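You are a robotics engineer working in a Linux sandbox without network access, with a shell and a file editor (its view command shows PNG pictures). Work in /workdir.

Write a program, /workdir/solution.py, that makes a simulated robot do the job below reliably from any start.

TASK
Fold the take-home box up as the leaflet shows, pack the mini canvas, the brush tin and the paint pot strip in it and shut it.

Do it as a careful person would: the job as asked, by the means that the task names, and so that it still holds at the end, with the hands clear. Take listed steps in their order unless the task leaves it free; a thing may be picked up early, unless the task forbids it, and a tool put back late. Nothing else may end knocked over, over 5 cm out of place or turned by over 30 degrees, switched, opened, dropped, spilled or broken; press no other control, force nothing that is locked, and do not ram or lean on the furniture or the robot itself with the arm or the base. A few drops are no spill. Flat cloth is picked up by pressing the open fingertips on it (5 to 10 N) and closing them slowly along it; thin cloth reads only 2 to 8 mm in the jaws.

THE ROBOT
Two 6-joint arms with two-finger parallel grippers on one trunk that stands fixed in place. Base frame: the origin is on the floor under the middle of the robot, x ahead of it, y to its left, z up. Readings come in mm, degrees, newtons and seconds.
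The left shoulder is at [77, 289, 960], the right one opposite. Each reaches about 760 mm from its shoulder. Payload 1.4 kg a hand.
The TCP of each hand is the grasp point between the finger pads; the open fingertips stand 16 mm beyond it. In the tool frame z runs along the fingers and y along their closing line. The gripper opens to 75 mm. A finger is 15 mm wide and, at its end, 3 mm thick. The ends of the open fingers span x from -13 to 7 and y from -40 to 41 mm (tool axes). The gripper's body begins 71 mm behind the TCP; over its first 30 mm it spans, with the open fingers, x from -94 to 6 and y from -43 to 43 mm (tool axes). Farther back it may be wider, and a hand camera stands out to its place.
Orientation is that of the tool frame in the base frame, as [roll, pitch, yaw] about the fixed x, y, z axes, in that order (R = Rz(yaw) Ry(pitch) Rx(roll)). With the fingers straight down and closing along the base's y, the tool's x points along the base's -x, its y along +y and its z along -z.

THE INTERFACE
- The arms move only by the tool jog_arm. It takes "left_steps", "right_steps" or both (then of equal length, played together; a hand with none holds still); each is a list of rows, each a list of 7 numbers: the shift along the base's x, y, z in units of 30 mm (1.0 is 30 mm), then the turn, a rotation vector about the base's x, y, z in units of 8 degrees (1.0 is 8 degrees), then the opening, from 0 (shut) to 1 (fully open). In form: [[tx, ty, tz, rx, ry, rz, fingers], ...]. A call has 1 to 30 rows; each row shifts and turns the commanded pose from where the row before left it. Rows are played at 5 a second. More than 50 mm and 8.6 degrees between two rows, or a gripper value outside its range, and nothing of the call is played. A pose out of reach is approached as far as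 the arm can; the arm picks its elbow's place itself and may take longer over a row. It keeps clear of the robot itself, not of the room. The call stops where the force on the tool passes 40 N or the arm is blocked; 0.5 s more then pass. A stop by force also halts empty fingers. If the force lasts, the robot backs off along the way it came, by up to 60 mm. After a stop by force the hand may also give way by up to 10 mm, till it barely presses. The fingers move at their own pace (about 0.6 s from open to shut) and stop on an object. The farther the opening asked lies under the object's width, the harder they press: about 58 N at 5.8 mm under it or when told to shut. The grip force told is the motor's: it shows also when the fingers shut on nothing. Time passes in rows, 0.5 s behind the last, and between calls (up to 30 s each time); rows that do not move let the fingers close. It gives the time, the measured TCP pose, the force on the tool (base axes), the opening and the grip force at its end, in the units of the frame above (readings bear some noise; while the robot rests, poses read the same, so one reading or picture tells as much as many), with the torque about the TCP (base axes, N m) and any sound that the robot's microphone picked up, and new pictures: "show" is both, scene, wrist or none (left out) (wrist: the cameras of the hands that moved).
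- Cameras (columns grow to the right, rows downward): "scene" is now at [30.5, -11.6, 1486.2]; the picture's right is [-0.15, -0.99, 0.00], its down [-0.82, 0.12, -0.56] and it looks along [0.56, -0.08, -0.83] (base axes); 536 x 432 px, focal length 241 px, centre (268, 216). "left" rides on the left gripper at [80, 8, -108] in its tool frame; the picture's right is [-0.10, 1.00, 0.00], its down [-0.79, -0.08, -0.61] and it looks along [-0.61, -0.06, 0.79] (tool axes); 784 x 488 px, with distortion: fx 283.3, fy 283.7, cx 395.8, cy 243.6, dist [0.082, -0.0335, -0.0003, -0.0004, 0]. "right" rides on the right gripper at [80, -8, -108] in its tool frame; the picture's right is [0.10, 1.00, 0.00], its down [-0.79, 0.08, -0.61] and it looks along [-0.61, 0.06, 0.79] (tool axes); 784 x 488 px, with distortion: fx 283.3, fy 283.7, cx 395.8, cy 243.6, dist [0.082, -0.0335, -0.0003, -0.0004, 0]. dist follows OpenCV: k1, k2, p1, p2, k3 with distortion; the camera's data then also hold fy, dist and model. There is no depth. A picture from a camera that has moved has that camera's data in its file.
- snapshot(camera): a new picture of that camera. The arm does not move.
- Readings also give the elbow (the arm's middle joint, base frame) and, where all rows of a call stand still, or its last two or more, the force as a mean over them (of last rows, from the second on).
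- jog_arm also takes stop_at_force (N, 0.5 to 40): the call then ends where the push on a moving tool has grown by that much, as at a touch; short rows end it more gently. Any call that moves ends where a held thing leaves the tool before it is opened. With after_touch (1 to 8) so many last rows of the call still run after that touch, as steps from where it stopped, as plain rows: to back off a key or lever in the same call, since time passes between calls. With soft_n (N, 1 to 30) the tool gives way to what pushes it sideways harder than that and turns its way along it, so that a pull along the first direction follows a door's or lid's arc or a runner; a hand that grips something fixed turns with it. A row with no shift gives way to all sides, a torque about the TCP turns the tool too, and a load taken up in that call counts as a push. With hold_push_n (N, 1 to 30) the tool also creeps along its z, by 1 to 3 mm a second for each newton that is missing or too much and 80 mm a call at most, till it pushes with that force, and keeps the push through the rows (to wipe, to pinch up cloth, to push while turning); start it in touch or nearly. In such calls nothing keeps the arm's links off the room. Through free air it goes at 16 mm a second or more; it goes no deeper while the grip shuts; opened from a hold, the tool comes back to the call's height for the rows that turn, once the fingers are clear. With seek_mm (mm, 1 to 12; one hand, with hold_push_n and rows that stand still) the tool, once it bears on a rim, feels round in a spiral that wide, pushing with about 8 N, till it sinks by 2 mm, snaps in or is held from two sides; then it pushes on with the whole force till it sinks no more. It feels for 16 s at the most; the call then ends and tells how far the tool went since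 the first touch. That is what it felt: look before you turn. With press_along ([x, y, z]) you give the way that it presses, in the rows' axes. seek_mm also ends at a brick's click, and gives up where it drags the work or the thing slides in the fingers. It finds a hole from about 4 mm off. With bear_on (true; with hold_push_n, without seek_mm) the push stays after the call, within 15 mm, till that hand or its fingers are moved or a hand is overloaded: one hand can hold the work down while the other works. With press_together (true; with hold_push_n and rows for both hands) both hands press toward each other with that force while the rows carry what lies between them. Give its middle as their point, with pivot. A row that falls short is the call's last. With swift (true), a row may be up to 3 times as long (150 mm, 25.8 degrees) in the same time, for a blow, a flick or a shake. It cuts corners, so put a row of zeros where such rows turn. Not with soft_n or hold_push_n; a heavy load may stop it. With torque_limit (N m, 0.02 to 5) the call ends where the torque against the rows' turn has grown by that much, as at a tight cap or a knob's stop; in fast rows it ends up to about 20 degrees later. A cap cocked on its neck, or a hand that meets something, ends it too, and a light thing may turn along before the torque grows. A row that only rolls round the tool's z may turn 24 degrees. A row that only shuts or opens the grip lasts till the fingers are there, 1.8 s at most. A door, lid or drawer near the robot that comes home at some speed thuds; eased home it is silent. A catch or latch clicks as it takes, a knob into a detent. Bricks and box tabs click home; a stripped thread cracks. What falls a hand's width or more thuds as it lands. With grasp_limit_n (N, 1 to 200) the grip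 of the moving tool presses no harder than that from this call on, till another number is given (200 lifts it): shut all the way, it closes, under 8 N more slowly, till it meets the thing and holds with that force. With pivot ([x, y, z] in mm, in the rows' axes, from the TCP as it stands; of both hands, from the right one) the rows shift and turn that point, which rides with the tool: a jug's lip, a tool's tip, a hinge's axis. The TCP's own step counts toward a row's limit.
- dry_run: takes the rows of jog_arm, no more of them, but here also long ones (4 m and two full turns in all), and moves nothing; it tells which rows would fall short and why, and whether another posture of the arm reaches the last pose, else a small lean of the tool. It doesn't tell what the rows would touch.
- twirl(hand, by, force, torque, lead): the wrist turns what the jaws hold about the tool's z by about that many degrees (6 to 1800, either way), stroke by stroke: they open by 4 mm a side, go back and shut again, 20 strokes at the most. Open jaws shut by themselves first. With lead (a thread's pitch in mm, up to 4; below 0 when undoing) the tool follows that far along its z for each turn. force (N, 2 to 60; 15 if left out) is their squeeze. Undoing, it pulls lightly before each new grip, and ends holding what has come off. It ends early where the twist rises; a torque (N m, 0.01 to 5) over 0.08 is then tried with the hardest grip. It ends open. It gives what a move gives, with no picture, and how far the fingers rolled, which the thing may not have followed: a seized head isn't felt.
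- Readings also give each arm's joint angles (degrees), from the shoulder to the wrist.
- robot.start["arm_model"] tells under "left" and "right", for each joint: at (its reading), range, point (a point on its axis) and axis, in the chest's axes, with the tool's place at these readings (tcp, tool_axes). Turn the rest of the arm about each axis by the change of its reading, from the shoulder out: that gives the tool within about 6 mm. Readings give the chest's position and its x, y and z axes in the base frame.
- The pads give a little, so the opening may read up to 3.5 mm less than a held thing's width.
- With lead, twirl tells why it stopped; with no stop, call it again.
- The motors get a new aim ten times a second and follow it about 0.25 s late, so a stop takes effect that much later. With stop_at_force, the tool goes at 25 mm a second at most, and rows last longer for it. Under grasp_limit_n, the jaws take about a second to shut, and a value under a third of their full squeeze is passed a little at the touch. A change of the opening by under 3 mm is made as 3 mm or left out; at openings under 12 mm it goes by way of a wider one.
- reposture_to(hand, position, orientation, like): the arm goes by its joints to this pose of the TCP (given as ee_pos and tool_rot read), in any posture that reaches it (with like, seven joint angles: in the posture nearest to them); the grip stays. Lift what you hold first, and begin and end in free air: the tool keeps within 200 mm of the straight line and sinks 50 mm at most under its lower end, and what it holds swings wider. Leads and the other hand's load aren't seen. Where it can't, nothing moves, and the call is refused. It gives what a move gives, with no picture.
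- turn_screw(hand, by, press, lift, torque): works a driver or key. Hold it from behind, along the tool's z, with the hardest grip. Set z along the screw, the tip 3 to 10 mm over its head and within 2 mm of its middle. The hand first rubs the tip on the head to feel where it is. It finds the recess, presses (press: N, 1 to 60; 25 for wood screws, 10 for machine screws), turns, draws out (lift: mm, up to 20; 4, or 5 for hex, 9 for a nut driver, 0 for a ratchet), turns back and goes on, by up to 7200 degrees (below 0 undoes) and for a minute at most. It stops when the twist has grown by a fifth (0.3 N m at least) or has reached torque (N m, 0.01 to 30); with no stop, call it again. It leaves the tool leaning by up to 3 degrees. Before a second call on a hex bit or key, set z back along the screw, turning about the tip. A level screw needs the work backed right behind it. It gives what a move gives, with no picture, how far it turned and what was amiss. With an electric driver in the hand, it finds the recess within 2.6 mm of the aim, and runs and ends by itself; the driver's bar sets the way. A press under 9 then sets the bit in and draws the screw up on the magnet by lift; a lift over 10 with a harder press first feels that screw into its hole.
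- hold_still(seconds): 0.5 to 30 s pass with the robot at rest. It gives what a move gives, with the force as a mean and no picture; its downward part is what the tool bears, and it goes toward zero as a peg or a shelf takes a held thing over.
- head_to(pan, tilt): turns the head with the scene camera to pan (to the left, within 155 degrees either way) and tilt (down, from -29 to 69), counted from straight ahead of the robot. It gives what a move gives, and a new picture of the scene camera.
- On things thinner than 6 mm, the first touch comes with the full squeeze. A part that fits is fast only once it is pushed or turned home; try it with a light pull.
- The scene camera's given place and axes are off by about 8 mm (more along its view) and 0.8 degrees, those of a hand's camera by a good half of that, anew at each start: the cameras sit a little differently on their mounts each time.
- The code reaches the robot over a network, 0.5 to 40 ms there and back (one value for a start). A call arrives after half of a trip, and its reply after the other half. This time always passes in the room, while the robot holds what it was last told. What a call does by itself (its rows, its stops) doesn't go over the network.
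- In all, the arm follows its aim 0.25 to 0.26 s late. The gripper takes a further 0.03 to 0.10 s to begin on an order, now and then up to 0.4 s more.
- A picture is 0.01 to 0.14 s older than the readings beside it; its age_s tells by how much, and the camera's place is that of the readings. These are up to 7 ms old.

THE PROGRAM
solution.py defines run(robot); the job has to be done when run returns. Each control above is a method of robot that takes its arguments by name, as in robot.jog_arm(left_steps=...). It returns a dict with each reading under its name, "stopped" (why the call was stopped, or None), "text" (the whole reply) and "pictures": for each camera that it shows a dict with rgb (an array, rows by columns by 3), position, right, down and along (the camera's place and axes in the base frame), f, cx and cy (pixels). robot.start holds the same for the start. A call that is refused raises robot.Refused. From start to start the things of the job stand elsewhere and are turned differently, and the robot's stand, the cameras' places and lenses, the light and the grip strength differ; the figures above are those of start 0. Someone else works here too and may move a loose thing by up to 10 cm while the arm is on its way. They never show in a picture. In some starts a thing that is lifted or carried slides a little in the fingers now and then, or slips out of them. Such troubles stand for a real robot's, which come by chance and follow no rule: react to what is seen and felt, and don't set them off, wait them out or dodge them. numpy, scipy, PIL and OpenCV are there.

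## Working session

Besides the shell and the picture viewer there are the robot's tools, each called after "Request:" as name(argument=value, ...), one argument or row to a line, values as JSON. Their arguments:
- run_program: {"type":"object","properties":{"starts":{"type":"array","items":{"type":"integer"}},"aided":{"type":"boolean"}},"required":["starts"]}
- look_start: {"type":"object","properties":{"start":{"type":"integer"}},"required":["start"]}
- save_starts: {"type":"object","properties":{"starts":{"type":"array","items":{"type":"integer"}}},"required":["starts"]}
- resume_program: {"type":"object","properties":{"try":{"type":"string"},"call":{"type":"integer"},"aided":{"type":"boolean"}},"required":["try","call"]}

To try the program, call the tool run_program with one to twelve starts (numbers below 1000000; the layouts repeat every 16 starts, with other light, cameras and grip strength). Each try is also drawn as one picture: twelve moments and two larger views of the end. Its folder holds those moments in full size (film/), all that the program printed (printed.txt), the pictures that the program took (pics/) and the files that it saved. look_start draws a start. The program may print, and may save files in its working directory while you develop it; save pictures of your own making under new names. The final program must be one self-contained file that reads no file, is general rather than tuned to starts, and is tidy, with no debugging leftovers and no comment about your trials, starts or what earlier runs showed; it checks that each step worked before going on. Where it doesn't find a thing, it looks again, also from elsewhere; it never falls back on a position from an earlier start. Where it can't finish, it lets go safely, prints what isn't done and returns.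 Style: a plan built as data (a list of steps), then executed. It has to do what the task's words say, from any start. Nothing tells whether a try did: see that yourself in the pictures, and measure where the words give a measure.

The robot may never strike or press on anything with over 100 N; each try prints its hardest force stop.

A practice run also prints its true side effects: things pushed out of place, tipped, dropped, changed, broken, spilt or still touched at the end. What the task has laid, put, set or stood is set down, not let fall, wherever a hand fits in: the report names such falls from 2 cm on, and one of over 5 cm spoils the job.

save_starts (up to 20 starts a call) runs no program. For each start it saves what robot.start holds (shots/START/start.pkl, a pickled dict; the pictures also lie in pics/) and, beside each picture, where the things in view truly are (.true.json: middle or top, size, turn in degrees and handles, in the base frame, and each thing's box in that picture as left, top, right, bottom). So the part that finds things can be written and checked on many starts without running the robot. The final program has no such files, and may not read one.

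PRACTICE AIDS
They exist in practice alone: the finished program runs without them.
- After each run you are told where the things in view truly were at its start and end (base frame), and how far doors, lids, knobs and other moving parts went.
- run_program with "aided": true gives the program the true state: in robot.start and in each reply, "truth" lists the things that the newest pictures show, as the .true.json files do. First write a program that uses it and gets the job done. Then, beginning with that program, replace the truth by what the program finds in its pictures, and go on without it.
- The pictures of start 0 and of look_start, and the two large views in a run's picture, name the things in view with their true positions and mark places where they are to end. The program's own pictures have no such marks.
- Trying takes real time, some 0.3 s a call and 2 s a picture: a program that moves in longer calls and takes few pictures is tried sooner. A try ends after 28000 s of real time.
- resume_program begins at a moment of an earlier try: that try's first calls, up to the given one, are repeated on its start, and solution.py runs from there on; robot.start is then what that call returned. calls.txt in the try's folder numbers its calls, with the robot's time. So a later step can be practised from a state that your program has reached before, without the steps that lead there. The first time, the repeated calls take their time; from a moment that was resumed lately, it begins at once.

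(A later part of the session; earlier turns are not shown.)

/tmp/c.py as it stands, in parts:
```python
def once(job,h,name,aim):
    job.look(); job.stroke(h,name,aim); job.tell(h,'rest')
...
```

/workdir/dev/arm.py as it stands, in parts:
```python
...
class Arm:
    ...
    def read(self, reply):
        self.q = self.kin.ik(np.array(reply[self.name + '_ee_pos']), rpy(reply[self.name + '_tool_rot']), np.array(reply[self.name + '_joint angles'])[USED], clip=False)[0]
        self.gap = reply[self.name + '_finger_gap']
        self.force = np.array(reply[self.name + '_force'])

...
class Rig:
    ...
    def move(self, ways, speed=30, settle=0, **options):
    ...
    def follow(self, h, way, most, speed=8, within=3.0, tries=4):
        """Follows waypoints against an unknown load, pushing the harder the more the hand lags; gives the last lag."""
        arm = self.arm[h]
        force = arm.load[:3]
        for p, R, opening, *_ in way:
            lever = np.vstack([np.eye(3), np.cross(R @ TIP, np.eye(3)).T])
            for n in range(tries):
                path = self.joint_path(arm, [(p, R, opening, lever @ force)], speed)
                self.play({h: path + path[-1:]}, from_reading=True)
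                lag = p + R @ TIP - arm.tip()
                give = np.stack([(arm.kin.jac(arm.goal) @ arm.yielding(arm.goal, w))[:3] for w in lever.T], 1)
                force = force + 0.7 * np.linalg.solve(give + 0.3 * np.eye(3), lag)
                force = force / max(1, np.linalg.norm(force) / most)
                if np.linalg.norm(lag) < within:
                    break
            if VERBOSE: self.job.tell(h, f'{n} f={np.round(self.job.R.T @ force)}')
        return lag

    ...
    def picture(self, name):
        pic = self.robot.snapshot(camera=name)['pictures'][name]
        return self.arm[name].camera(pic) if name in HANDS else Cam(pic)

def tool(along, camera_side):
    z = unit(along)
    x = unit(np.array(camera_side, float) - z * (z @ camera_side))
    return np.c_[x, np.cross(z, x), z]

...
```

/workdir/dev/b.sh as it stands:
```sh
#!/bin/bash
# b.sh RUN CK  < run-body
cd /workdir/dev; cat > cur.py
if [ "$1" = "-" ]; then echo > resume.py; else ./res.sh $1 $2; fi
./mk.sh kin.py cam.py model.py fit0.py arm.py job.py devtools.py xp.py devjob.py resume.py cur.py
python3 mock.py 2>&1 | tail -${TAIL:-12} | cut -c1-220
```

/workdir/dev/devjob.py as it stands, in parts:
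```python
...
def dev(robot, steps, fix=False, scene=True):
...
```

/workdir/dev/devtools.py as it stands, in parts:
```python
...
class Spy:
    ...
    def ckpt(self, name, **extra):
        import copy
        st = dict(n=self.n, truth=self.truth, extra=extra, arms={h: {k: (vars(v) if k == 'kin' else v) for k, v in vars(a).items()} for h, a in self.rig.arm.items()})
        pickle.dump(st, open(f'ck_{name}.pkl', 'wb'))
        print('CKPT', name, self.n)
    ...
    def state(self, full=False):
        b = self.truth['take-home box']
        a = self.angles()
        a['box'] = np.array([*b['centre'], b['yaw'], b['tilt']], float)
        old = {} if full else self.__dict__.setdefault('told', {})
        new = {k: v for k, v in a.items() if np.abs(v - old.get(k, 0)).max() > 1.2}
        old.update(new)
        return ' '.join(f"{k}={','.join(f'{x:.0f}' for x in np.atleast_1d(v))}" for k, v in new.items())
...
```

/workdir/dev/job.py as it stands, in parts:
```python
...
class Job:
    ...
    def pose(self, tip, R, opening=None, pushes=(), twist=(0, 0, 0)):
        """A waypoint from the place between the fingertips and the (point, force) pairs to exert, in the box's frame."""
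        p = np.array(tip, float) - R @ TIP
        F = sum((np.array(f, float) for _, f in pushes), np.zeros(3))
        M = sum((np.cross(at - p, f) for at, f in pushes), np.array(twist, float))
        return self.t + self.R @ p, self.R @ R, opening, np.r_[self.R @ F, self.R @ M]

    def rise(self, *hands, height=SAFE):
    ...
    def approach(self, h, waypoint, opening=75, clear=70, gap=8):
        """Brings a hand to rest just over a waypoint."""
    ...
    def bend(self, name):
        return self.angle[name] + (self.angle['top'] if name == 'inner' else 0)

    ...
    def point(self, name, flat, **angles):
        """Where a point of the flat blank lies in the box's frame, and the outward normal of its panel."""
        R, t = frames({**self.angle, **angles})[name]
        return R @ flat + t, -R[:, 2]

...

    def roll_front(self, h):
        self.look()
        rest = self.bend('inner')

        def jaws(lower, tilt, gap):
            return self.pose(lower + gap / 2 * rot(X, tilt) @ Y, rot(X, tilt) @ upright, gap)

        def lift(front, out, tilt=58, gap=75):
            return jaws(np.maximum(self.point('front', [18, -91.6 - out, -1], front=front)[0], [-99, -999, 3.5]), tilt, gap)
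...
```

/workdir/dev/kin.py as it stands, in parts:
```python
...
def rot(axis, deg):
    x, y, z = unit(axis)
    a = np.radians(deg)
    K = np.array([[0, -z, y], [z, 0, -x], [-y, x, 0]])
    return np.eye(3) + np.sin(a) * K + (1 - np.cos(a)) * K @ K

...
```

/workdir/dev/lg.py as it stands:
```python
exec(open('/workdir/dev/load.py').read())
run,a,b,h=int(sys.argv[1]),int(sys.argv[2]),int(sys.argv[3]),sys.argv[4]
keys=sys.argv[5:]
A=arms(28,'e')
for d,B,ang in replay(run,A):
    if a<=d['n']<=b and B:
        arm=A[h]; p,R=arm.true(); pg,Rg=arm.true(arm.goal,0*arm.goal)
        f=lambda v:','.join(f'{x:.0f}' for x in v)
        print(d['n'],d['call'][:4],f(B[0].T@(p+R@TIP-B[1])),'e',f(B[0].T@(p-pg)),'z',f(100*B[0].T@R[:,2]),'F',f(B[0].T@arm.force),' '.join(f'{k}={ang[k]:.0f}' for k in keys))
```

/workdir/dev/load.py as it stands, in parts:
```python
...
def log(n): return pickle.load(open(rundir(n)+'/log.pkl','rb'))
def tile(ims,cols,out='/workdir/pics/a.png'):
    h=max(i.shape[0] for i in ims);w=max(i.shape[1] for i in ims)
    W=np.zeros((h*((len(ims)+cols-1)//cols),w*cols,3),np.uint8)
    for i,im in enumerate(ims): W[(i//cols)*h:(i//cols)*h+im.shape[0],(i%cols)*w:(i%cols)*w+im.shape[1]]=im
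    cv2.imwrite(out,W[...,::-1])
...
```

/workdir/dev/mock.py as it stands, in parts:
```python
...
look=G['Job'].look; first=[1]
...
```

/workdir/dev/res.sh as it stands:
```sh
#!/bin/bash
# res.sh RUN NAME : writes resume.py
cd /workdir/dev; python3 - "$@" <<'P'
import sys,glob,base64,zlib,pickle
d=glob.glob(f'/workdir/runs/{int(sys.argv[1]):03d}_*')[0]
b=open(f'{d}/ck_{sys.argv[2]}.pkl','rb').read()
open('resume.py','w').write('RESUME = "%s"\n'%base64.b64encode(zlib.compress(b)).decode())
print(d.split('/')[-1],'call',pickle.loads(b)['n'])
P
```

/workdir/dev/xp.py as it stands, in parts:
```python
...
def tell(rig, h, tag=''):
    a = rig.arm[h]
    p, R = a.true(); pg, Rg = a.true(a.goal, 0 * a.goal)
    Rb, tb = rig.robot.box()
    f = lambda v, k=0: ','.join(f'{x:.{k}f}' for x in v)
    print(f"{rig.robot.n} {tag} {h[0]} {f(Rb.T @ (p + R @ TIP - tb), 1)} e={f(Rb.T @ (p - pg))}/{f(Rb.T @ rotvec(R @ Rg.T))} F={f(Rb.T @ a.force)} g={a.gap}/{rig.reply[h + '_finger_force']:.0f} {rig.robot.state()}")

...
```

Request:
resume_program(
  try="042_start3",
  call=207,
  aided=true,
)

```text
start 3: the program ran to its end; ended at 622 s after 89 calls; force stops 0; side effects: kit box roll is still touched; kit box inner is still touched; picture: runs/043_start3/film.png
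truly, at the start (base frame, mm): take-home box middle [417.0, -124.0, 731.0], turned 177.0 degrees; mini canvas middle [399.0, 162.0, 738.0], turned -160.0 degrees; take-home box inside top [417.0, -126.0, 733.0], turned 177.0 degrees; brush tin middle [417.0, 246.0, 738.0], turned 3.0 degrees; paint pot strip middle [281.0, 88.0, 739.0], turned -134.0 degrees; take-home box inner wall middle [427.0, 54.0, 731.0], turned to -0.0 degrees (shut 90.0, open 0.0); take-home box right side middle [304.0, -118.0, 731.0], turned to 0.0 degrees (shut 90.0, open 0.0); take-home box wall top middle [425.0, 24.0, 731.0], turned to -0.0 degrees (shut 90.0, open 0.0); take-home box right front ear middle [311.0, 0.0, 731.0], turned to -0.0 degrees (shut 90.0, open 0.0); take-home box front wall middle [423.0, -6.0, 731.0], turned to -0.0 degrees (shut 90.0, open 0.0); take-home box right back ear middle [298.0, -235.0, 731.0], turned to 0.0 degrees (shut 90.0, open 0.0); take-home box back wall middle [411.0, -242.0, 731.0], turned to -0.0 degrees (shut 90.0, open 0.0); take-home box left front ear middle [536.0, -12.0, 731.0], turned to -0.0 degrees (shut 90.0, open 0.0); take-home box left side middle [530.0, -130.0, 731.0], turned to 0.0 degrees (shut 90.0, open 0.0); box leaflet middle [657.0, 44.0, 863.0], turned -90.0 degrees; take-home box right lid wing middle [302.0, -353.0, 731.0], turned to 0.0 degrees (shut 90.0, open 0.0)
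truly, at the end (base frame, mm): take-home box middle [388.0, -152.0, 731.0], turned -176.0 degrees; mini canvas middle [399.0, 162.0, 738.0], turned -160.0 degrees; take-home box inside top [388.0, -154.0, 733.0], turned -176.0 degrees; brush tin middle [417.0, 246.0, 738.0], turned 3.0 degrees; paint pot strip middle [263.0, 157.0, 739.0], turned -130.0 degrees; take-home box inner wall middle [384.0, -78.0, 786.0], turned to 111.3 degrees (shut 90.0, open 0.0); take-home box wall top middle [382.0, -53.0, 787.0], turned to -3.1 degrees (shut 90.0, open 0.0); take-home box front wall middle [382.0, -57.0, 758.0], turned to 81.8 degrees (shut 90.0, open 0.0); take-home box right front ear middle [322.0, -84.0, 758.0], turned to 121.6 degrees (shut 90.0, open 0.0); take-home box right back ear middle [337.0, -246.0, 758.0], turned to 85.6 degrees (shut 90.0, open 0.0); take-home box back wall middle [396.0, -271.0, 731.0], turned to 0.0 degrees (shut 90.0, open 0.0); take-home box left back ear middle [451.0, -241.0, 757.0], turned to 81.2 degrees (shut 90.0, open 0.0); take-home box left front ear middle [450.0, -82.0, 757.0], turned to 138.2 degrees (shut 90.0, open 0.0); take-home box right side middle [302.0, -158.0, 758.0], turned to 89.0 degrees (shut 90.0, open 0.0); take-home box left side middle [474.0, -147.0, 758.0], turned to 92.0 degrees (shut 90.0, open 0.0); take-home box lid middle [403.0, -383.0, 731.0], turned to -0.0 degrees (shut 90.0, open 0.0)
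truly, parts that move: take-home box inner wall turns from 90 (shut) to 0 (open) degrees: -0 at the start, -0 to 114.1 on the way, 111.3 at the end; take-home box right side turns from 90 (shut) to 0 (open) degrees: 0 at the start, 0 to 89.1 on the way, 89 at the end; take-home box wall top turns from 90 (shut) to 0 (open) degrees: -0 at the start, -19.5 to 5.2 on the way, -3.1 at the end; take-home box right front ear turns from 90 (shut) to 0 (open) degrees: -0 at the start, -0 to 127.5 on the way, 121.6 at the end; take-home box front wall turns from 90 (shut) to 0 (open) degrees: -0 at the start, -1 to 83.8 on the way, 81.8 at the end; take-home box right back ear turns from 90 (shut) to 0 (open) degrees: 0 at the start, 0 to 86.4 on the way, 85.6 at the end; take-home box back wall turns from 90 (shut) to 0 (open) degrees: -0 at the start, -0 to 12.2 on the way, 0 at the end; take-home box left front ear turns from 90 (shut) to 0 (open) degrees: -0 at the start, -0 to 144.1 on the way, 138.2 at the end
215 dragged r 13.4,-8.3,3.0 e=-1,-2,0/0,1,-0 F=-1,0,-2 g=75.0/0 sideN=80 sideF=77 fearN=82 fearF=75 bearN=86 bearF=81 inner=55 box=390,-156,731,-175,0
219 hold r 20.0,19.4,3.2 e=1,-1,-1/0,-0,-0 F=1,0,26 g=0.0/34 
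CKPT h 219
241 85 l 18.3,-85.9,64.0 e=1,-4,-13/-2,-1,1 F=-1,-2,2 g=75.0/0 sideN=79 sideF=74 fearN=85 fearF=82 front=68 box=390,-159,731,-175,0
   ! 252 stopped in row 2 (left hand): the arm was blocked; the commanded pose is now the measured  []
   ! 253 stopped in row 8 (left hand): the arm was blocked; the commanded pose is now the measured  []
   ! 254 stopped in row 6 (left hand): the arm was blocked; the commanded pose is now the measured  []
   ! 255 stopped in row 6 (left hand): the arm was blocked; the commanded pose is now the measured  []
265 flat l 17.7,-80.6,54.9 e=-1,3,3/1,1,-1 F=2,-1,2 g=49.4/41 sideN=81 sideF=80 fearN=109 fearF=122 front=72 top=-6 inner=112 back=2 box=389,-161,737,-177,3
280 down l 19.7,-74.2,39.7 e=2,3,7/1,-0,-1 F=2,3,12 g=50.3/45 sideN=89 sideF=92 fearN=124 fearF=142 front=83 top=-3 inner=110 back=0 box=388,-153,731,-176,0
296 shut l 19.7,-75.2,36.6 e=2,8,18/2,0,-1 F=3,3,24 g=50.1/44 fearN=122 fearF=138 front=82 inner=111
sideN=89 sideF=92 fearN=122 fearF=138 bearN=86 bearF=81 front=82 top=-3 inner=111 box=388,-152,731,-176,0
```

```bash
cd /workdir; python3 dev/lg.py 43 224 270 left front top inner fearN fearF | cut -c1-150; cat > /tmp/a.py <<'E'
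exec(open('/workdir/dev/load.py').read())
L=[d for d in log(43) if d['call']=='snapshot' and 'left' in d['pictures']]
tile([cv2.resize(d['pictures']['left']['rgb'],None,fx=.75,fy=.75) for d in L],2)
E
python3 /tmp/a.py
```

```text
224 jog_ 15,-151,35 e -2,1,-0 z 0,85,-53 F 1,-1,2 front=0 top=-0 inner=55 fearN=82 fearF=75
225 jog_ 17,-138,35 e -1,-0,-1 z 1,85,-53 F 1,-2,2 front=-0 top=0 inner=55 fearN=82 fearF=75
226 jog_ 17,-135,32 e -1,-4,-3 z 1,84,-54 F 2,-4,2 front=1 top=0 inner=55 fearN=82 fearF=75
227 jog_ 17,-132,32 e -0,-3,-3 z 1,84,-54 F 1,-4,-2 front=2 top=0 inner=55 fearN=82 fearF=75
228 jog_ 17,-132,32 e -0,-4,-7 z 1,84,-54 F -3,-4,-2 front=2 top=0 inner=55 fearN=82 fearF=75
229 jog_ 17,-131,36 e -0,-5,-8 z 1,84,-54 F -3,-4,-3 front=6 top=0 inner=55 fearN=82 fearF=75
230 jog_ 17,-129,43 e -0,-8,-9 z 1,84,-55 F -1,-8,-2 front=12 top=0 inner=55 fearN=82 fearF=75
231 jog_ 17,-126,50 e -1,-11,-9 z 1,84,-55 F -0,-13,-1 front=18 top=0 inner=55 fearN=82 fearF=75
232 jog_ 17,-104,78 e -1,5,13 z 3,86,-50 F -0,-4,-2 front=58 top=0 inner=55 fearN=82 fearF=78
233 jog_ 20,-86,88 e 2,15,18 z 3,88,-47 F 2,-4,0 front=79 top=0 inner=55 fearN=87 fearF=86
234 jog_ 18,-90,85 e 0,11,15 z 3,88,-48 F -0,-1,2 front=74 top=0 inner=55 fearN=86 fearF=84
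235 jog_ 18,-91,82 e 0,3,7 z 2,87,-50 F -1,-2,-0 front=71 top=0 inner=55 fearN=85 fearF=83
236 jog_ 17,-91,81 e -0,3,7 z 2,86,-50 F -2,-2,1 front=71 top=0 inner=55 fearN=85 fearF=83
237 jog_ 18,-85,82 e -0,3,6 z 2,86,-51 F 2,-5,5 front=78 top=0 inner=55 fearN=87 fearF=86
238 jog_ 17,-85,82 e -1,3,5 z 2,86,-52 F -0,-4,6 front=78 top=0 inner=55 fearN=87 fearF=86
239 jog_ 17,-81,82 e -1,1,4 z 2,86,-52 F 2,-5,6 front=82 top=0 inner=55 fearN=88 fearF=87
240 jog_ 19,-86,63 e 1,-4,-14 z 1,83,-56 F -1,-2,2 front=68 top=0 inner=55 fearN=85 fearF=82
241 snap 19,-86,63 e 1,-4,-14 z 1,83,-56 F -1,-2,2 front=68 top=0 inner=55 fearN=85 fearF=82
242 jog_ 19,-91,62 e 1,-6,-14 z 0,84,-55 F -1,0,-2 front=65 top=0 inner=55 fearN=84 fearF=81
243 jog_ 20,-91,66 e 2,-4,-10 z 2,88,-48 F -1,-2,1 front=70 top=0 inner=55 fearN=85 fearF=83
244 jog_ 21,-94,65 e 3,-5,-9 z 3,90,-44 F -0,-5,2 front=67 top=-3 inner=61 fearN=84 fearF=82
245 jog_ 21,-99,63 e 3,-9,-9 z 3,91,-42 F -0,-8,3 front=60 top=-8 inner=73 fearN=84 fearF=79
246 jog_ 21,-105,59 e 3,-12,-11 z 2,90,-43 F -0,-14,1 front=53 top=-16 inner=89 fearN=84 fearF=76
247 jog_ 22,-111,51 e 3,-13,-17 z 1,89,-45 F 4,-18,5 front=40 top=-17 inner=106 fearN=84 fearF=76
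248 jog_ 20,-114,47 e 2,-13,-19 z 2,89,-46 F 1,-15,-4 front=36 top=-20 inner=114 fearN=84 fearF=76
249 jog_ 20,-110,48 e 2,-12,-17 z 3,85,-53 F 2,-14,-1 front=38 top=-18 inner=114 fearN=84 fearF=76
250 jog_ 19,-110,49 e 2,-11,-17 z 3,85,-53 F 2,-15,-3 front=39 top=-18 inner=114 fearN=84 fearF=76
251 jog_ 19,-105,51 e 2,-7,-13 z 3,80,-60 F 1,-16,-3 front=44 top=-18 inner=114 fearN=84 fearF=76
252 jog_ 20,-109,45 e 2,-12,-18 z 3,79,-61 F 1,-1,0 front=41 top=-12 inner=112 fearN=84 fearF=76
253 jog_ 23,-107,59 e 10,4,-4 z 6,76,-64 F -0,-1,-1 front=39 top=-11 inner=113 fearN=84 fearF=76
254 jog_ 24,-107,70 e 6,12,7 z 3,78,-63 F 0,-1,-1 front=34 top=-11 inner=113 fearN=84 fearF=76
255 jog_ 20,-104,83 e 2,19,21 z 3,75,-66 F 0,-0,-2 front=33 top=-11 inner=113 fearN=84 fearF=76
256 jog_ 20,-103,88 e -2,22,25 z 0,76,-65 F 0,0,-3 front=32 top=-11 inner=113 fearN=84 fearF=76
257 jog_ 18,-99,88 e -8,23,28 z -4,68,-73 F 3,-1,-2 front=36 top=-8 inner=113 fearN=84 fearF=76
258 jog_ 19,-100,82 e -15,16,23 z -6,66,-75 F 0,1,-0 front=39 top=-6 inner=113 fearN=84 fearF=76
259 jog_ 20,-93,73 e -13,7,16 z -6,54,-84 F 2,-2,1 front=50 top=-6 inner=113 fearN=84 fearF=88
260 jog_ 19,-93,69 e -9,6,12 z -5,53,-85 F 2,-2,1 front=52 top=-6 inner=113 fearN=84 fearF=91
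261 jog_ 18,-87,57 e -2,3,3 z -3,41,-91 F 3,-2,1 front=64 top=-6 inner=112 fearN=97 fearF=109
262 jog_ 17,-87,57 e -2,1,2 z -2,40,-92 F 3,-1,1 front=65 top=-6 inner=112 fearN=98 fearF=110
263 jog_ 19,-81,54 e -1,3,2 z -3,29,-96 F 3,-2,1 front=72 top=-6 inner=112 fearN=109 fearF=122
264 jog_ 18,-81,54 e -1,2,2 z -3,29,-96 F 2,-1,2 front=72 top=-6 inner=112 fearN=109 fearF=122
265 snap 18,-81,54 e -1,2,2 z -3,29,-96 F 2,-1,2 front=72 top=-6 inner=112 fearN=109 fearF=122
266 jog_ 19,-75,52 e -1,5,3 z -2,14,-99 F 3,-3,1 front=80 top=-6 inner=112 fearN=122 fearF=137
267 jog_ 19,-75,53 e -1,5,4 z -2,14,-99 F 2,-1,0 front=80 top=-6 inner=112 fearN=122 fearF=137
268 jog_ 19,-75,50 e -1,2,1 z -2,13,-99 F 3,-2,2 front=81 top=-6 inner=112 fearN=123 fearF=140
269 jog_ 22,-70,55 e -2,7,8 z -1,4,-100 F 3,-4,4 front=83 top=-6 inner=112 fearN=127 fearF=144
270 jog_ 21,-70,54 e -2,7,8 z -1,4,-100 F 3,-4,5 front=84 top=-6 inner=112 fearN=127 fearF=144
```

View /workdir/pics/a.png

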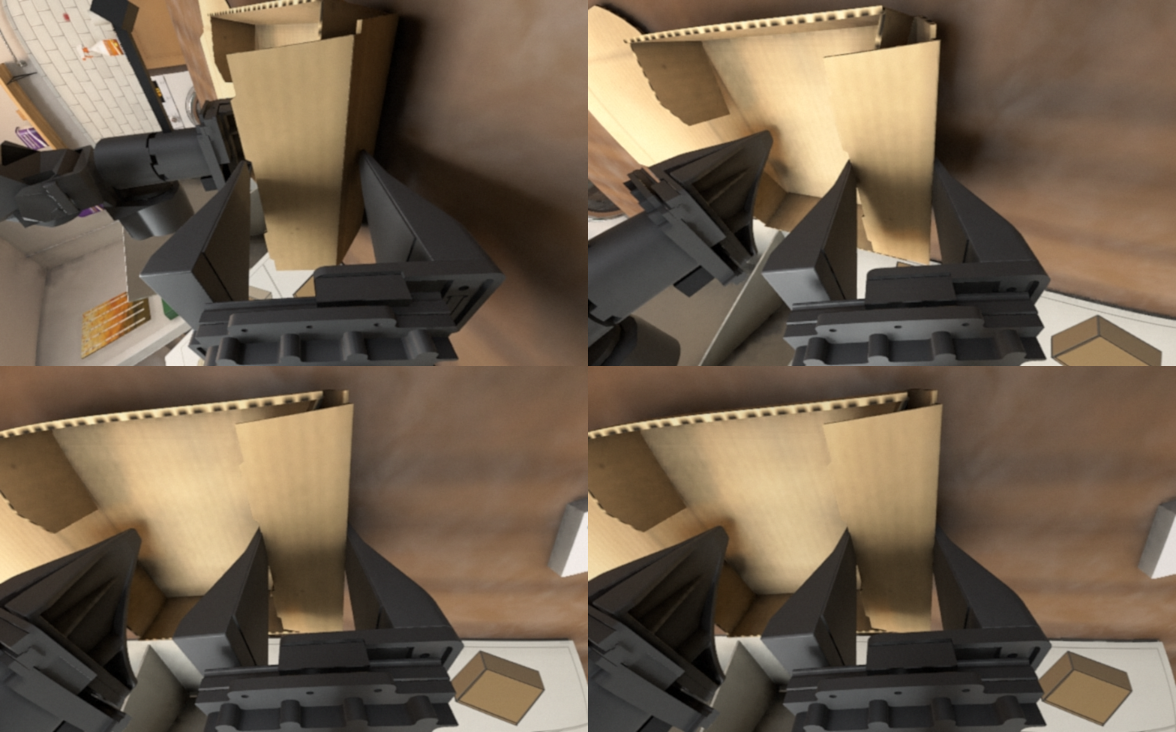

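```bash
cd /workdir/dev; python3 - <<'E'
s=open('job.py').read()
a=s.index("    def roll_front(")
s=s[:a]+'''    def fork(self, lower, tilt, gap, slant=0, pushes=()):
        """A waypoint at the front wall, from the place of the outer fingertip."""
        return self.pose(lower + gap / 2 * rot(X, tilt) @ Y, rot(X, tilt) @ rot(Y, slant) @ tool(-Z, X), gap, pushes)

    def lift_front(self, h):
        """Slides one finger under the front wall and raises it once."""
        self.look()

        def lift(front, out, tilt=58):
            return self.fork(np.maximum(self.point('front', [18, -91.6 - out, -1], front=front)[0], [-99, -999, 3.5]), tilt, 75)

        self.approach(h, lift(0, 116), 75, gap=5)
        self.rig.follow(h, [lift(f, out) for f, out in ((0, 100), (0, 80), (0, 66), (0, 59), (4, 57), (9, 56), (15, 55), (24, 53), (34, 52), (45, 52))], 8, tries=1)
        self.rig.follow(h, [lift(f, 52) for f in (56, 67, 77, 86)], 8, tries=2)
        self.tell(h, 'up')
        self.rig.robot.hold_still(seconds=3)
        self.rig.move({h: [lift(f, out) for f, out in ((65, 52), (45, 52), (30, 56), (25, 100))]}, speed=15)
        self.angle['front'] = 45
        self.rise(h, height=90)

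    def wrap(self, h):
        """Holds the front wall up with one finger, rolls the inner wall over the ears with the other and squeezes."""
        self.look()
        front, rest = self.angle['front'], self.bend('inner')

        def span(front, curl, back=0):
            top = np.interp(curl, [50, 90, 120, 180], [0, 3, 10, 90])
            upper = self.point('inner', [18, -np.interp(curl, [60, 110], [181, 187]), -1], front=front, top=top, inner=curl - top)[0]
            lower = self.point('front', [18, -np.interp(curl, [100, 135, 180], [136, 120, 112]), -1], front=front)[0]
            tilt, gap = np.clip(np.degrees(np.arctan2(*(upper - lower)[:0:-1])), 0, 58), np.linalg.norm(upper - lower)
            return self.fork(upper - gap * rot(X, tilt) @ Y - back * Y, tilt, gap, slant)

        slant = 0
        self.approach(h, span(front, rest, 25), 45, clear=100, gap=0)
        self.rig.follow(h, [span(f, c) for f, c in zip(np.linspace(front, 84, 6), np.linspace(rest, rest + 12, 6))], 8, tries=2)
        self.rig.picture(h); self.tell(h, 'up')
        self.rig.follow(h, [span(84, c) for c in np.linspace(rest + 18, 105, 5)], 10, tries=2)
        self.rig.picture(h); self.tell(h, 'flat')
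        self.rig.follow(h, [span(86, c) for c in (111, 117, 123, 129, 135)], 14, tries=2)
        self.rig.picture(h); self.tell(h, 'down')
        self.rig.follow(h, [span(88, c) for c in (142, 150, 158, 166, 174, 180)], 14, tries=2)
        self.rig.picture(h); self.tell(h, 'shut')
        self.angle.update(front=90, top=90, inner=90)
'''
open('job.py','w').write(s)
s=open('arm.py').read()
s=s.replace("force = force + 0.7 * np.linalg.solve","force = force + 0.55 * np.linalg.solve")
open('arm.py','w').write(s)
E
TAIL=30 ./b.sh 43 h <<'E'
STEPS=[('lift_front','left'),('ck','l'),('wrap','left'),('ck','w')]
def run(robot): dev(robot, STEPS)
E
```

```text
043_start3 call 219
  near: ('lift_front', 'left') [('l fing inner', 12)]
  near: ('wrap', 'left') [('l fing inner', 0), ('l body inner', 11)]

mock ok: sim 53s cpu 0.6s
```

Request:
resume_program(
  try="043_start3",
  call=219,
  aided=true,
)

```text
start 3: the program ran to its end; ended at 618 s after 73 calls; force stops 0; side effects: kit box is still touched; kit box roll is still touched; kit box inner is still touched; picture: runs/044_start3/film.png
truly, at the start (base frame, mm): take-home box middle [417.0, -124.0, 731.0], turned 177.0 degrees; mini canvas middle [399.0, 162.0, 738.0], turned -160.0 degrees; take-home box inside top [417.0, -126.0, 733.0], turned 177.0 degrees; brush tin middle [417.0, 246.0, 738.0], turned 3.0 degrees; paint pot strip middle [281.0, 88.0, 739.0], turned -134.0 degrees; take-home box inner wall middle [427.0, 54.0, 731.0], turned to -0.0 degrees (shut 90.0, open 0.0); take-home box right side middle [304.0, -118.0, 731.0], turned to 0.0 degrees (shut 90.0, open 0.0); take-home box wall top middle [425.0, 24.0, 731.0], turned to -0.0 degrees (shut 90.0, open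 0.0); take-home box right front ear middle [311.0, 0.0, 731.0], turned to -0.0 degrees (shut 90.0, open 0.0); take-home box front wall middle [423.0, -6.0, 731.0], turned to -0.0 degrees (shut 90.0, open 0.0); take-home box right back ear middle [298.0, -235.0, 731.0], turned to 0.0 degrees (shut 90.0, open 0.0); take-home box back wall middle [411.0, -242.0, 731.0], turned to -0.0 degrees (shut 90.0, open 0.0); take-home box left front ear middle [536.0, -12.0, 731.0], turned to -0.0 degrees (shut 90.0, open 0.0); take-home box left side middle [530.0, -130.0, 731.0], turned to 0.0 degrees (shut 90.0, open 0.0); box leaflet middle [657.0, 44.0, 863.0], turned -90.0 degrees; take-home box right lid wing middle [302.0, -353.0, 731.0], turned to 0.0 degrees (shut 90.0, open 0.0)
truly, at the end (base frame, mm): take-home box middle [390.0, -157.0, 731.0], turned -175.0 degrees; mini canvas middle [399.0, 162.0, 738.0], turned -160.0 degrees; take-home box inside top [390.0, -158.0, 733.0], turned -175.0 degrees; brush tin middle [417.0, 246.0, 738.0], turned 3.0 degrees; paint pot strip middle [263.0, 157.0, 739.0], turned -130.0 degrees; take-home box wall top middle [382.0, -67.0, 788.0], turned to 5.9 degrees (shut 90.0, open 0.0); take-home box inner wall middle [385.0, -92.0, 783.0], turned to 100.8 degrees (shut 90.0, open 0.0); take-home box front wall middle [382.0, -66.0, 758.0], turned to 91.3 degrees (shut 90.0, open 0.0); take-home box right front ear middle [323.0, -79.0, 761.0], turned to 100.6 degrees (shut 90.0, open 0.0); take-home box right side middle [301.0, -164.0, 758.0], turned to 83.8 degrees (shut 90.0, open 0.0); take-home box right back ear middle [338.0, -252.0, 761.0], turned to 85.6 degrees (shut 90.0, open 0.0); take-home box left front ear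 middle [444.0, -69.0, 761.0], turned to 100.3 degrees (shut 90.0, open 0.0); take-home box back wall middle [400.0, -275.0, 731.0], turned to 0.1 degrees (shut 90.0, open 0.0); take-home box left back ear middle [458.0, -244.0, 761.0], turned to 81.3 degrees (shut 90.0, open 0.0); take-home box left side middle [479.0, -149.0, 758.0], turned to 83.7 degrees (shut 90.0, open 0.0); take-home box lid middle [409.0, -387.0, 732.0], turned to -0.1 degrees (shut 90.0, open 0.0)
truly, parts that move: take-home box inner wall turns from 90 (shut) to 0 (open) degrees: -0 at the start, -0 to 101.4 on the way, 100.8 at the end; take-home box right side turns from 90 (shut) to 0 (open) degrees: 0 at the start, 0 to 83.8 on the way, 83.8 at the end; take-home box wall top turns from 90 (shut) to 0 (open) degrees: -0 at the start, -0.1 to 7.6 on the way, 5.9 at the end; take-home box right front ear turns from 90 (shut) to 0 (open) degrees: -0 at the start, -0 to 107.7 on the way, 100.6 at the end; take-home box front wall turns from 90 (shut) to 0 (open) degrees: -0 at the start, -0.1 to 93.5 on the way, 91.3 at the end; take-home box right back ear turns from 90 (shut) to 0 (open) degrees: 0 at the start, 0 to 85.8 on the way, 85.6 at the end; take-home box back wall turns from 90 (shut) to 0 (open) degrees: -0 at the start, -0 to 0.1 on the way, 0.1 at the end; take-home box left front ear turns from 90 (shut) to 0 (open) degrees: -0 at the start, -0 to 104.5 on the way, 100.3 at the end
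241 up l 23.2,-80.9,80.3 e=5,-2,-4/-1,-2,-0 F=-2,-1,-2 g=75.0/0 sideN=79 sideF=74 fearN=88 fearF=87 bearN=86 bearF=81 front=82 inner=55 box=390,-157,731,-175,0
CKPT l 244
258 up l 18.3,-88.3,56.0 e=0,-2,-6/-0,-1,0 F=-2,1,-1 g=42.1/0 front=80 top=4 inner=72
268 flat l 18.2,-75.4,57.3 e=0,5,7/1,-0,-0 F=0,-0,6 g=39.2/1 fearN=93 fearF=100 front=91 inner=75
279 down l 18.5,-73.0,49.9 e=0,7,15/3,-1,-0 F=2,-3,21 g=35.8/9 sideF=79 fearN=105 fearF=104 front=93 inner=87
292 shut l 18.3,-83.2,51.7 e=0,6,33/2,-1,-0 F=0,-2,26 g=14.1/10 sideN=84 sideF=84 fearN=101 fearF=100 front=91 top=6 inner=101
CKPT w 292
sideN=84 sideF=84 fearN=101 fearF=100 bearN=86 bearF=81 front=91 top=6 inner=101 box=390,-157,731,-175,0
```

```bash
cd /workdir/dev; TAIL=30 ./b.sh 44 w <<'E'
def test(job):
    rig=job.rig; h='left'; arm=rig.arm[h]
    for k in range(2):
        rig.robot.hold_still(seconds=15); rig.picture(h); job.tell(h,'wait'); print(rig.robot.state(True))
    rig.move({h:[job.fork(np.array([18,-98,50.]),20,20)]},speed=8)
    rig.picture(h); job.tell(h,'off')
    rig.move({h:[job.fork(np.array([18,-100,46.]),20,g) for g in (25,30,35,40,45)]},speed=8)
    job.tell(h,'open')
    for n in range(3):
      for F in (10,20,28,28,28):
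        lower=np.array([18,-97,46-F*0.2]); up=lower+45*rot(X,15)@Y
        rig.move({h:[job.fork(lower,15,45,0,[(up,F*np.array([0,-0.35,-0.94]))])]*5},speed=8)
        job.tell(h,f'F{F}')
      rig.picture(h); print(rig.robot.state(True))
STEPS=[(test,)]
def run(robot): dev(robot, STEPS)
E
```

```text
044_start3 call 292






mock ok: sim 65s cpu 0.4s
```

Request:
resume_program(
  try="044_start3",
  call=292,
  aided=true,
)

```text
start 3: the program ran to its end; ended at 680 s after 26 calls; force stops 0; side effects: kit box is still touched; kit box inner is still touched; picture: runs/045_start3/film.png
truly, at the start (base frame, mm): take-home box middle [417.0, -124.0, 731.0], turned 177.0 degrees; mini canvas middle [399.0, 162.0, 738.0], turned -160.0 degrees; take-home box inside top [417.0, -126.0, 733.0], turned 177.0 degrees; brush tin middle [417.0, 246.0, 738.0], turned 3.0 degrees; paint pot strip middle [281.0, 88.0, 739.0], turned -134.0 degrees; take-home box inner wall middle [427.0, 54.0, 731.0], turned to -0.0 degrees (shut 90.0, open 0.0); take-home box right side middle [304.0, -118.0, 731.0], turned to 0.0 degrees (shut 90.0, open 0.0); take-home box wall top middle [425.0, 24.0, 731.0], turned to -0.0 degrees (shut 90.0, open 0.0); take-home box right front ear middle [311.0, 0.0, 731.0], turned to -0.0 degrees (shut 90.0, open 0.0); take-home box front wall middle [423.0, -6.0, 731.0], turned to -0.0 degrees (shut 90.0, open 0.0); take-home box right back ear middle [298.0, -235.0, 731.0], turned to 0.0 degrees (shut 90.0, open 0.0); take-home box back wall middle [411.0, -242.0, 731.0], turned to -0.0 degrees (shut 90.0, open 0.0); take-home box left front ear middle [536.0, -12.0, 731.0], turned to -0.0 degrees (shut 90.0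, open 0.0); take-home box left side middle [530.0, -130.0, 731.0], turned to 0.0 degrees (shut 90.0, open 0.0); box leaflet middle [657.0, 44.0, 863.0], turned -90.0 degrees; take-home box right lid wing middle [302.0, -353.0, 731.0], turned to 0.0 degrees (shut 90.0, open 0.0)
truly, at the end (base frame, mm): take-home box middle [390.0, -156.0, 731.0], turned -175.0 degrees; mini canvas middle [399.0, 162.0, 738.0], turned -160.0 degrees; take-home box inside top [390.0, -158.0, 733.0], turned -175.0 degrees; brush tin middle [417.0, 246.0, 738.0], turned 3.0 degrees; paint pot strip middle [263.0, 157.0, 739.0], turned -130.0 degrees; take-home box front wall middle [382.0, -65.0, 758.0], turned to 90.5 degrees (shut 90.0, open 0.0); take-home box inner wall middle [383.0, -73.0, 762.0], turned to 122.0 degrees (shut 90.0, open 0.0); take-home box wall top middle [383.0, -68.0, 787.0], turned to 52.7 degrees (shut 90.0, open 0.0); take-home box right front ear middle [325.0, -73.0, 758.0], turned to 89.9 degrees (shut 90.0, open 0.0); take-home box right side middle [303.0, -163.0, 758.0], turned to 89.1 degrees (shut 90.0, open 0.0); take-home box right back ear middle [340.0, -251.0, 758.0], turned to 85.6 degrees (shut 90.0, open 0.0); take-home box back wall middle [400.0, -274.0, 732.0], turned to 0.2 degrees (shut 90.0, open 0.0); take-home box left back ear middle [456.0, -243.0, 758.0], turned to 81.3 degrees (shut 90.0, open 0.0); take-home box left side middle [477.0, -149.0, 758.0], turned to 89.0 degrees (shut 90.0, open 0.0); take-home box lid middle [410.0, -386.0, 732.0], turned to -0.2 degrees (shut 90.0, open 0.0); take-home box right lid wing middle [307.0, -398.0, 732.0], turned to 0.1 degrees (shut 90.0, open 0.0)
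truly, parts that move: take-home box inner wall turns from 90 (shut) to 0 (open) degrees: -0 at the start, -0 to 122 on the way, 122 at the end; take-home box right side turns from 90 (shut) to 0 (open) degrees: 0 at the start, 0 to 89.9 on the way, 89.1 at the end; take-home box wall top turns from 90 (shut) to 0 (open) degrees: -0 at the start, -0.1 to 55.3 on the way, 52.7 at the end; take-home box right front ear turns from 90 (shut) to 0 (open) degrees: -0 at the start, -0 to 107.7 on the way, 89.9 at the end; take-home box front wall turns from 90 (shut) to 0 (open) degrees: -0 at the start, -0 to 93.5 on the way, 90.5 at the end; take-home box right back ear turns from 90 (shut) to 0 (open) degrees: 0 at the start, 0 to 85.7 on the way, 85.6 at the end; take-home box back wall turns from 90 (shut) to 0 (open) degrees: -0 at the start, -0 to 0.2 on the way, 0.2 at the end; take-home box left front ear turns from 90 (shut) to 0 (open) degrees: -0 at the start, -0 to 104.5 on the way, 89.9 at the end
295 wait l 18.3,-83.2,51.7 e=0,6,33/2,-1,-0 F=0,-2,26 g=14.1/11 sideN=88 sideF=88 fearN=90 fearF=90 bearN=86 bearF=81 front=90 top=55 inner=121 box=390,-157,731,-175,0
sideN=88 sideF=88 fearN=90 fearF=90 bearN=86 bearF=81 front=90 top=55 inner=121 box=390,-157,731,-175,0
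297 wait l 18.3,-83.2,51.7 e=0,6,33/2,-1,-0 F=0,-2,26 g=14.1/11 
sideN=88 sideF=88 fearN=90 fearF=90 bearN=86 bearF=81 front=90 top=55 inner=121 box=390,-157,731,-175,0
299 off l 16.0,-88.7,47.1 e=-2,0,-6/-0,-0,-0 F=-2,3,0 g=20.4/1 front=84 top=36 inner=90
300 open l 14.5,-86.2,50.7 e=-3,-7,-3/-2,0,1 F=3,-5,-1 g=45.5/1 sideN=83 sideF=83 fearN=87 fearF=87 front=71 top=31 inner=77
301 F10 l 13.2,-83.7,47.8 e=-5,-8,-2/-2,0,0 F=2,0,9 g=45.9/2 sideN=85 sideF=85 fearN=93 fearF=93 front=76 top=30 inner=80
302 F20 l 12.6,-86.4,40.1 e=-5,-11,-8/-3,1,1 F=-1,4,16 g=46.1/4 sideN=90 sideF=90 fearN=89 fearF=89 front=75 top=28 inner=94
303 F28 l 12.1,-85.6,39.9 e=-6,-10,-6/-3,1,0 F=-0,4,14 g=46.1/4 
304 F28 l 12.1,-85.2,39.4 e=-6,-10,-7/-2,1,1 F=-1,4,14 g=46.1/3 front=76
305 F28 l 12.5,-84.8,38.7 e=-5,-10,-7/-2,1,1 F=0,4,13 g=46.1/3 
sideN=90 sideF=90 fearN=89 fearF=89 bearN=86 bearF=81 front=76 top=28 inner=96 box=390,-156,731,-175,0
307 F10 l 12.2,-87.4,40.3 e=-5,-12,-9/-4,1,1 F=2,2,3 g=45.8/2 
308 F20 l 11.8,-86.6,39.1 e=-6,-11,-8/-3,1,1 F=0,5,14 g=46.1/3 front=77 inner=96
309 F28 l 12.0,-86.0,38.3 e=-6,-10,-8/-3,1,1 F=-0,4,12 g=46.1/4 
310 F28 l 12.1,-85.7,37.4 e=-5,-10,-9/-3,1,1 F=-0,5,11 g=46.1/4 front=79 inner=97
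311 F28 l 12.2,-85.5,36.4 e=-5,-10,-10/-3,2,1 F=-0,5,12 g=46.1/4 
sideN=90 sideF=90 fearN=89 fearF=89 bearN=86 bearF=81 front=79 top=28 inner=98 box=390,-156,731,-175,0
313 F10 l 12.4,-88.0,37.7 e=-5,-12,-12/-4,1,1 F=1,2,2 g=45.8/2 
314 F20 l 12.3,-87.0,36.4 e=-5,-11,-11/-4,2,1 F=-0,5,13 g=46.1/4 front=81 inner=101
315 F28 l 12.1,-86.7,34.6 e=-5,-11,-11/-4,2,1 F=-1,5,12 g=46.1/3 front=82 inner=103
316 F28 l 12.2,-86.8,32.8 e=-5,-11,-13/-4,2,1 F=-1,5,10 g=46.0/4 front=83 inner=105
317 F28 l 16.8,-102.6,8.7 e=-1,-26,-37/-7,1,1 F=-1,5,5 g=46.0/3 fearN=90 fearF=90 front=90 top=53 inner=122
sideN=89 sideF=89 fearN=90 fearF=90 bearN=86 bearF=81 front=90 top=53 inner=122 box=390,-156,731,-175,0
sideN=89 sideF=89 fearN=90 fearF=90 bearN=86 bearF=81 front=90 top=53 inner=122 box=390,-156,731,-175,0
```

```bash
cd /workdir/dev; grep -n -i "sound\|click" ../runs/045_start3/printed.txt | head; python3 dev/lg.py 2>/dev/null; TAIL=30 ./b.sh 44 w <<'E'
def test(job):
    rig=job.rig; h='left'; arm=rig.arm[h]
    def show(tag):
        rig.picture(h); job.tell(h,tag)
    for k in range(4):
        rig.robot.hold_still(seconds=1); show('wait')
    rig.robot.hold_still(seconds=10); show('wait')
    rig.move({h:[job.fork(np.array([18,-95,50.]),0,14)]},speed=8); show('unload')
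    rig.move({h:[job.fork(np.array([18,-96,25.]),0,16)]},speed=6); show('low')
    rig.robot.ckpt('low', job={k: v for k, v in vars(job).items() if k != 'rig'})
    rig.move({h:[job.pose([18,-88,25.],tool(-Z,X),0)]*6}); show('squeeze')
    rig.robot.hold_still(seconds=5); show('wait')
    tip=np.array([18,-88,25.])
    for F in (10,20,28):
        rig.move({h:[job.pose(tip,tool(-Z,X),0,[(tip,-F*Z)])]*5}); show(f'F{F}')
    rig.move({h:[job.pose(tip,tool(-Z,X),0)]*3+[job.pose(tip,tool(-Z,X),40)]*5}); show('open')
STEPS=[(test,)]
def run(robot): dev(robot, STEPS)
E
```

```text
044_start3 call 292

mock ok: sim 42s cpu 0.2s
```

Request:
resume_program(
  try="044_start3",
  call=292,
  aided=true,
)

```text
start 3: the program ran to its end; ended at 655 s after 27 calls; force stops 0; side effects: kit box is still touched; kit box inner is still touched; picture: runs/046_start3/film.png
truly, at the start (base frame, mm): take-home box middle [417.0, -124.0, 731.0], turned 177.0 degrees; mini canvas middle [399.0, 162.0, 738.0], turned -160.0 degrees; take-home box inside top [417.0, -126.0, 733.0], turned 177.0 degrees; brush tin middle [417.0, 246.0, 738.0], turned 3.0 degrees; paint pot strip middle [281.0, 88.0, 739.0], turned -134.0 degrees; take-home box inner wall middle [427.0, 54.0, 731.0], turned to -0.0 degrees (shut 90.0, open 0.0); take-home box right side middle [304.0, -118.0, 731.0], turned to 0.0 degrees (shut 90.0, open 0.0); take-home box wall top middle [425.0, 24.0, 731.0], turned to -0.0 degrees (shut 90.0, open 0.0); take-home box right front ear middle [311.0, 0.0, 731.0], turned to -0.0 degrees (shut 90.0, open 0.0); take-home box front wall middle [423.0, -6.0, 731.0], turned to -0.0 degrees (shut 90.0, open 0.0); take-home box right back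 ear middle [298.0, -235.0, 731.0], turned to 0.0 degrees (shut 90.0, open 0.0); take-home box back wall middle [411.0, -242.0, 731.0], turned to -0.0 degrees (shut 90.0, open 0.0); take-home box left front ear middle [536.0, -12.0, 731.0], turned to -0.0 degrees (shut 90.0, open 0.0); take-home box left side middle [530.0, -130.0, 731.0], turned to 0.0 degrees (shut 90.0, open 0.0); box leaflet middle [657.0, 44.0, 863.0], turned -90.0 degrees; take-home box right lid wing middle [302.0, -353.0, 731.0], turned to 0.0 degrees (shut 90.0, open 0.0)
truly, at the end (base frame, mm): take-home box middle [390.0, -157.0, 731.0], turned -175.0 degrees; mini canvas middle [399.0, 162.0, 738.0], turned -160.0 degrees; take-home box inside top [390.0, -158.0, 733.0], turned -175.0 degrees; brush tin middle [417.0, 246.0, 738.0], turned 3.0 degrees; paint pot strip middle [263.0, 157.0, 739.0], turned -130.0 degrees; take-home box inner wall middle [384.0, -83.0, 768.0], turned to 102.9 degrees (shut 90.0, open 0.0); take-home box wall top middle [382.0, -66.0, 787.0], turned to 45.3 degrees (shut 90.0, open 0.0); take-home box front wall middle [382.0, -64.0, 758.0], turned to 87.9 degrees (shut 90.0, open 0.0); take-home box right front ear middle [325.0, -73.0, 759.0], turned to 89.4 degrees (shut 90.0, open 0.0); take-home box right side middle [303.0, -164.0, 758.0], turned to 87.5 degrees (shut 90.0, open 0.0); take-home box right back ear middle [340.0, -252.0, 759.0], turned to 85.6 degrees (shut 90.0, open 0.0); take-home box back wall middle [400.0, -275.0, 732.0], turned to 0.2 degrees (shut 90.0, open 0.0); take-home box left back ear middle [456.0, -244.0, 759.0], turned to 81.3 degrees (shut 90.0, open 0.0); take-home box left side middle [477.0, -149.0, 758.0], turned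 to 87.5 degrees (shut 90.0, open 0.0); take-home box lid middle [410.0, -387.0, 732.0], turned to -0.2 degrees (shut 90.0, open 0.0); take-home box right lid wing middle [307.0, -399.0, 732.0], turned to 0.1 degrees (shut 90.0, open 0.0)
truly, parts that move: take-home box inner wall turns from 90 (shut) to 0 (open) degrees: -0 at the start, -0 to 122.7 on the way, 102.9 at the end; take-home box right side turns from 90 (shut) to 0 (open) degrees: 0 at the start, 0 to 87.9 on the way, 87.5 at the end; take-home box wall top turns from 90 (shut) to 0 (open) degrees: -0 at the start, -0 to 59.7 on the way, 45.3 at the end; take-home box right front ear turns from 90 (shut) to 0 (open) degrees: -0 at the start, -0 to 100.6 on the way, 89.4 at the end; take-home box front wall turns from 90 (shut) to 0 (open) degrees: -0 at the start, -0 to 91.3 on the way, 87.9 at the end; take-home box right back ear turns from 90 (shut) to 0 (open) degrees: 0 at the start, 0 to 85.6 on the way, 85.6 at the end; take-home box back wall turns from 90 (shut) to 0 (open) degrees: -0 at the start, -0 to 0.2 on the way, 0.2 at the end; take-home box left front ear turns from 90 (shut) to 0 (open) degrees: -0 at the start, -0 to 100.3 on the way, 89.4 at the end
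295 wait l 18.3,-83.2,51.7 e=0,6,33/2,-1,-0 F=0,-2,26 g=14.1/11 sideN=84 sideF=84 fearN=100 fearF=100 bearN=86 bearF=81 front=91 top=6 inner=102 box=390,-157,731,-175,0
297 wait l 18.3,-83.2,51.7 e=0,6,33/2,-1,-0 F=0,-2,26 g=14.1/11 inner=103
299 wait l 18.3,-83.2,51.7 e=0,6,33/2,-1,-0 F=0,-2,26 g=14.1/11 fearN=99 inner=104
301 wait l 18.3,-83.2,51.7 e=0,6,33/2,-1,-0 F=0,-2,26 g=14.1/11 fearF=98 inner=106
303 wait l 18.3,-83.2,51.7 e=0,6,33/2,-1,-0 F=0,-2,26 g=14.1/11 sideN=88 sideF=88 fearN=90 fearF=90 top=55 inner=121
305 unload l 10.7,-88.1,28.9 e=-7,1,-21/-1,2,1 F=-1,1,-8 g=12.4/9 top=48 inner=123
307 low l 10.0,-85.5,26.2 e=-7,3,1/-0,2,0 F=1,-1,4 g=15.6/2 top=45 inner=121
CKPT low 307
309 squeeze l 10.7,-88.2,25.3 e=-7,0,0/-1,2,0 F=-0,-2,2 g=8.3/35 top=58
311 wait l 10.7,-88.2,25.3 e=-7,0,0/-1,2,0 F=-0,-2,2 g=8.3/35 
313 F10 l 10.4,-88.3,24.8 e=-7,0,-0/-1,2,0 F=1,-0,13 g=8.3/35 
315 F20 l 11.5,-88.9,23.1 e=-6,-0,-2/-1,2,0 F=-1,1,23 g=8.3/35 top=59
317 F28 l 11.5,-88.8,22.9 e=-6,-0,-2/-1,2,0 F=-1,3,27 g=8.3/35 
319 open l 9.7,-85.8,24.9 e=-8,3,-0/-0,2,0 F=0,-1,2 g=40.4/0 front=88 top=45 inner=103
sideN=88 sideF=88 fearN=89 fearF=89 bearN=86 bearF=81 front=88 top=45 inner=103 box=390,-157,731,-175,0
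```

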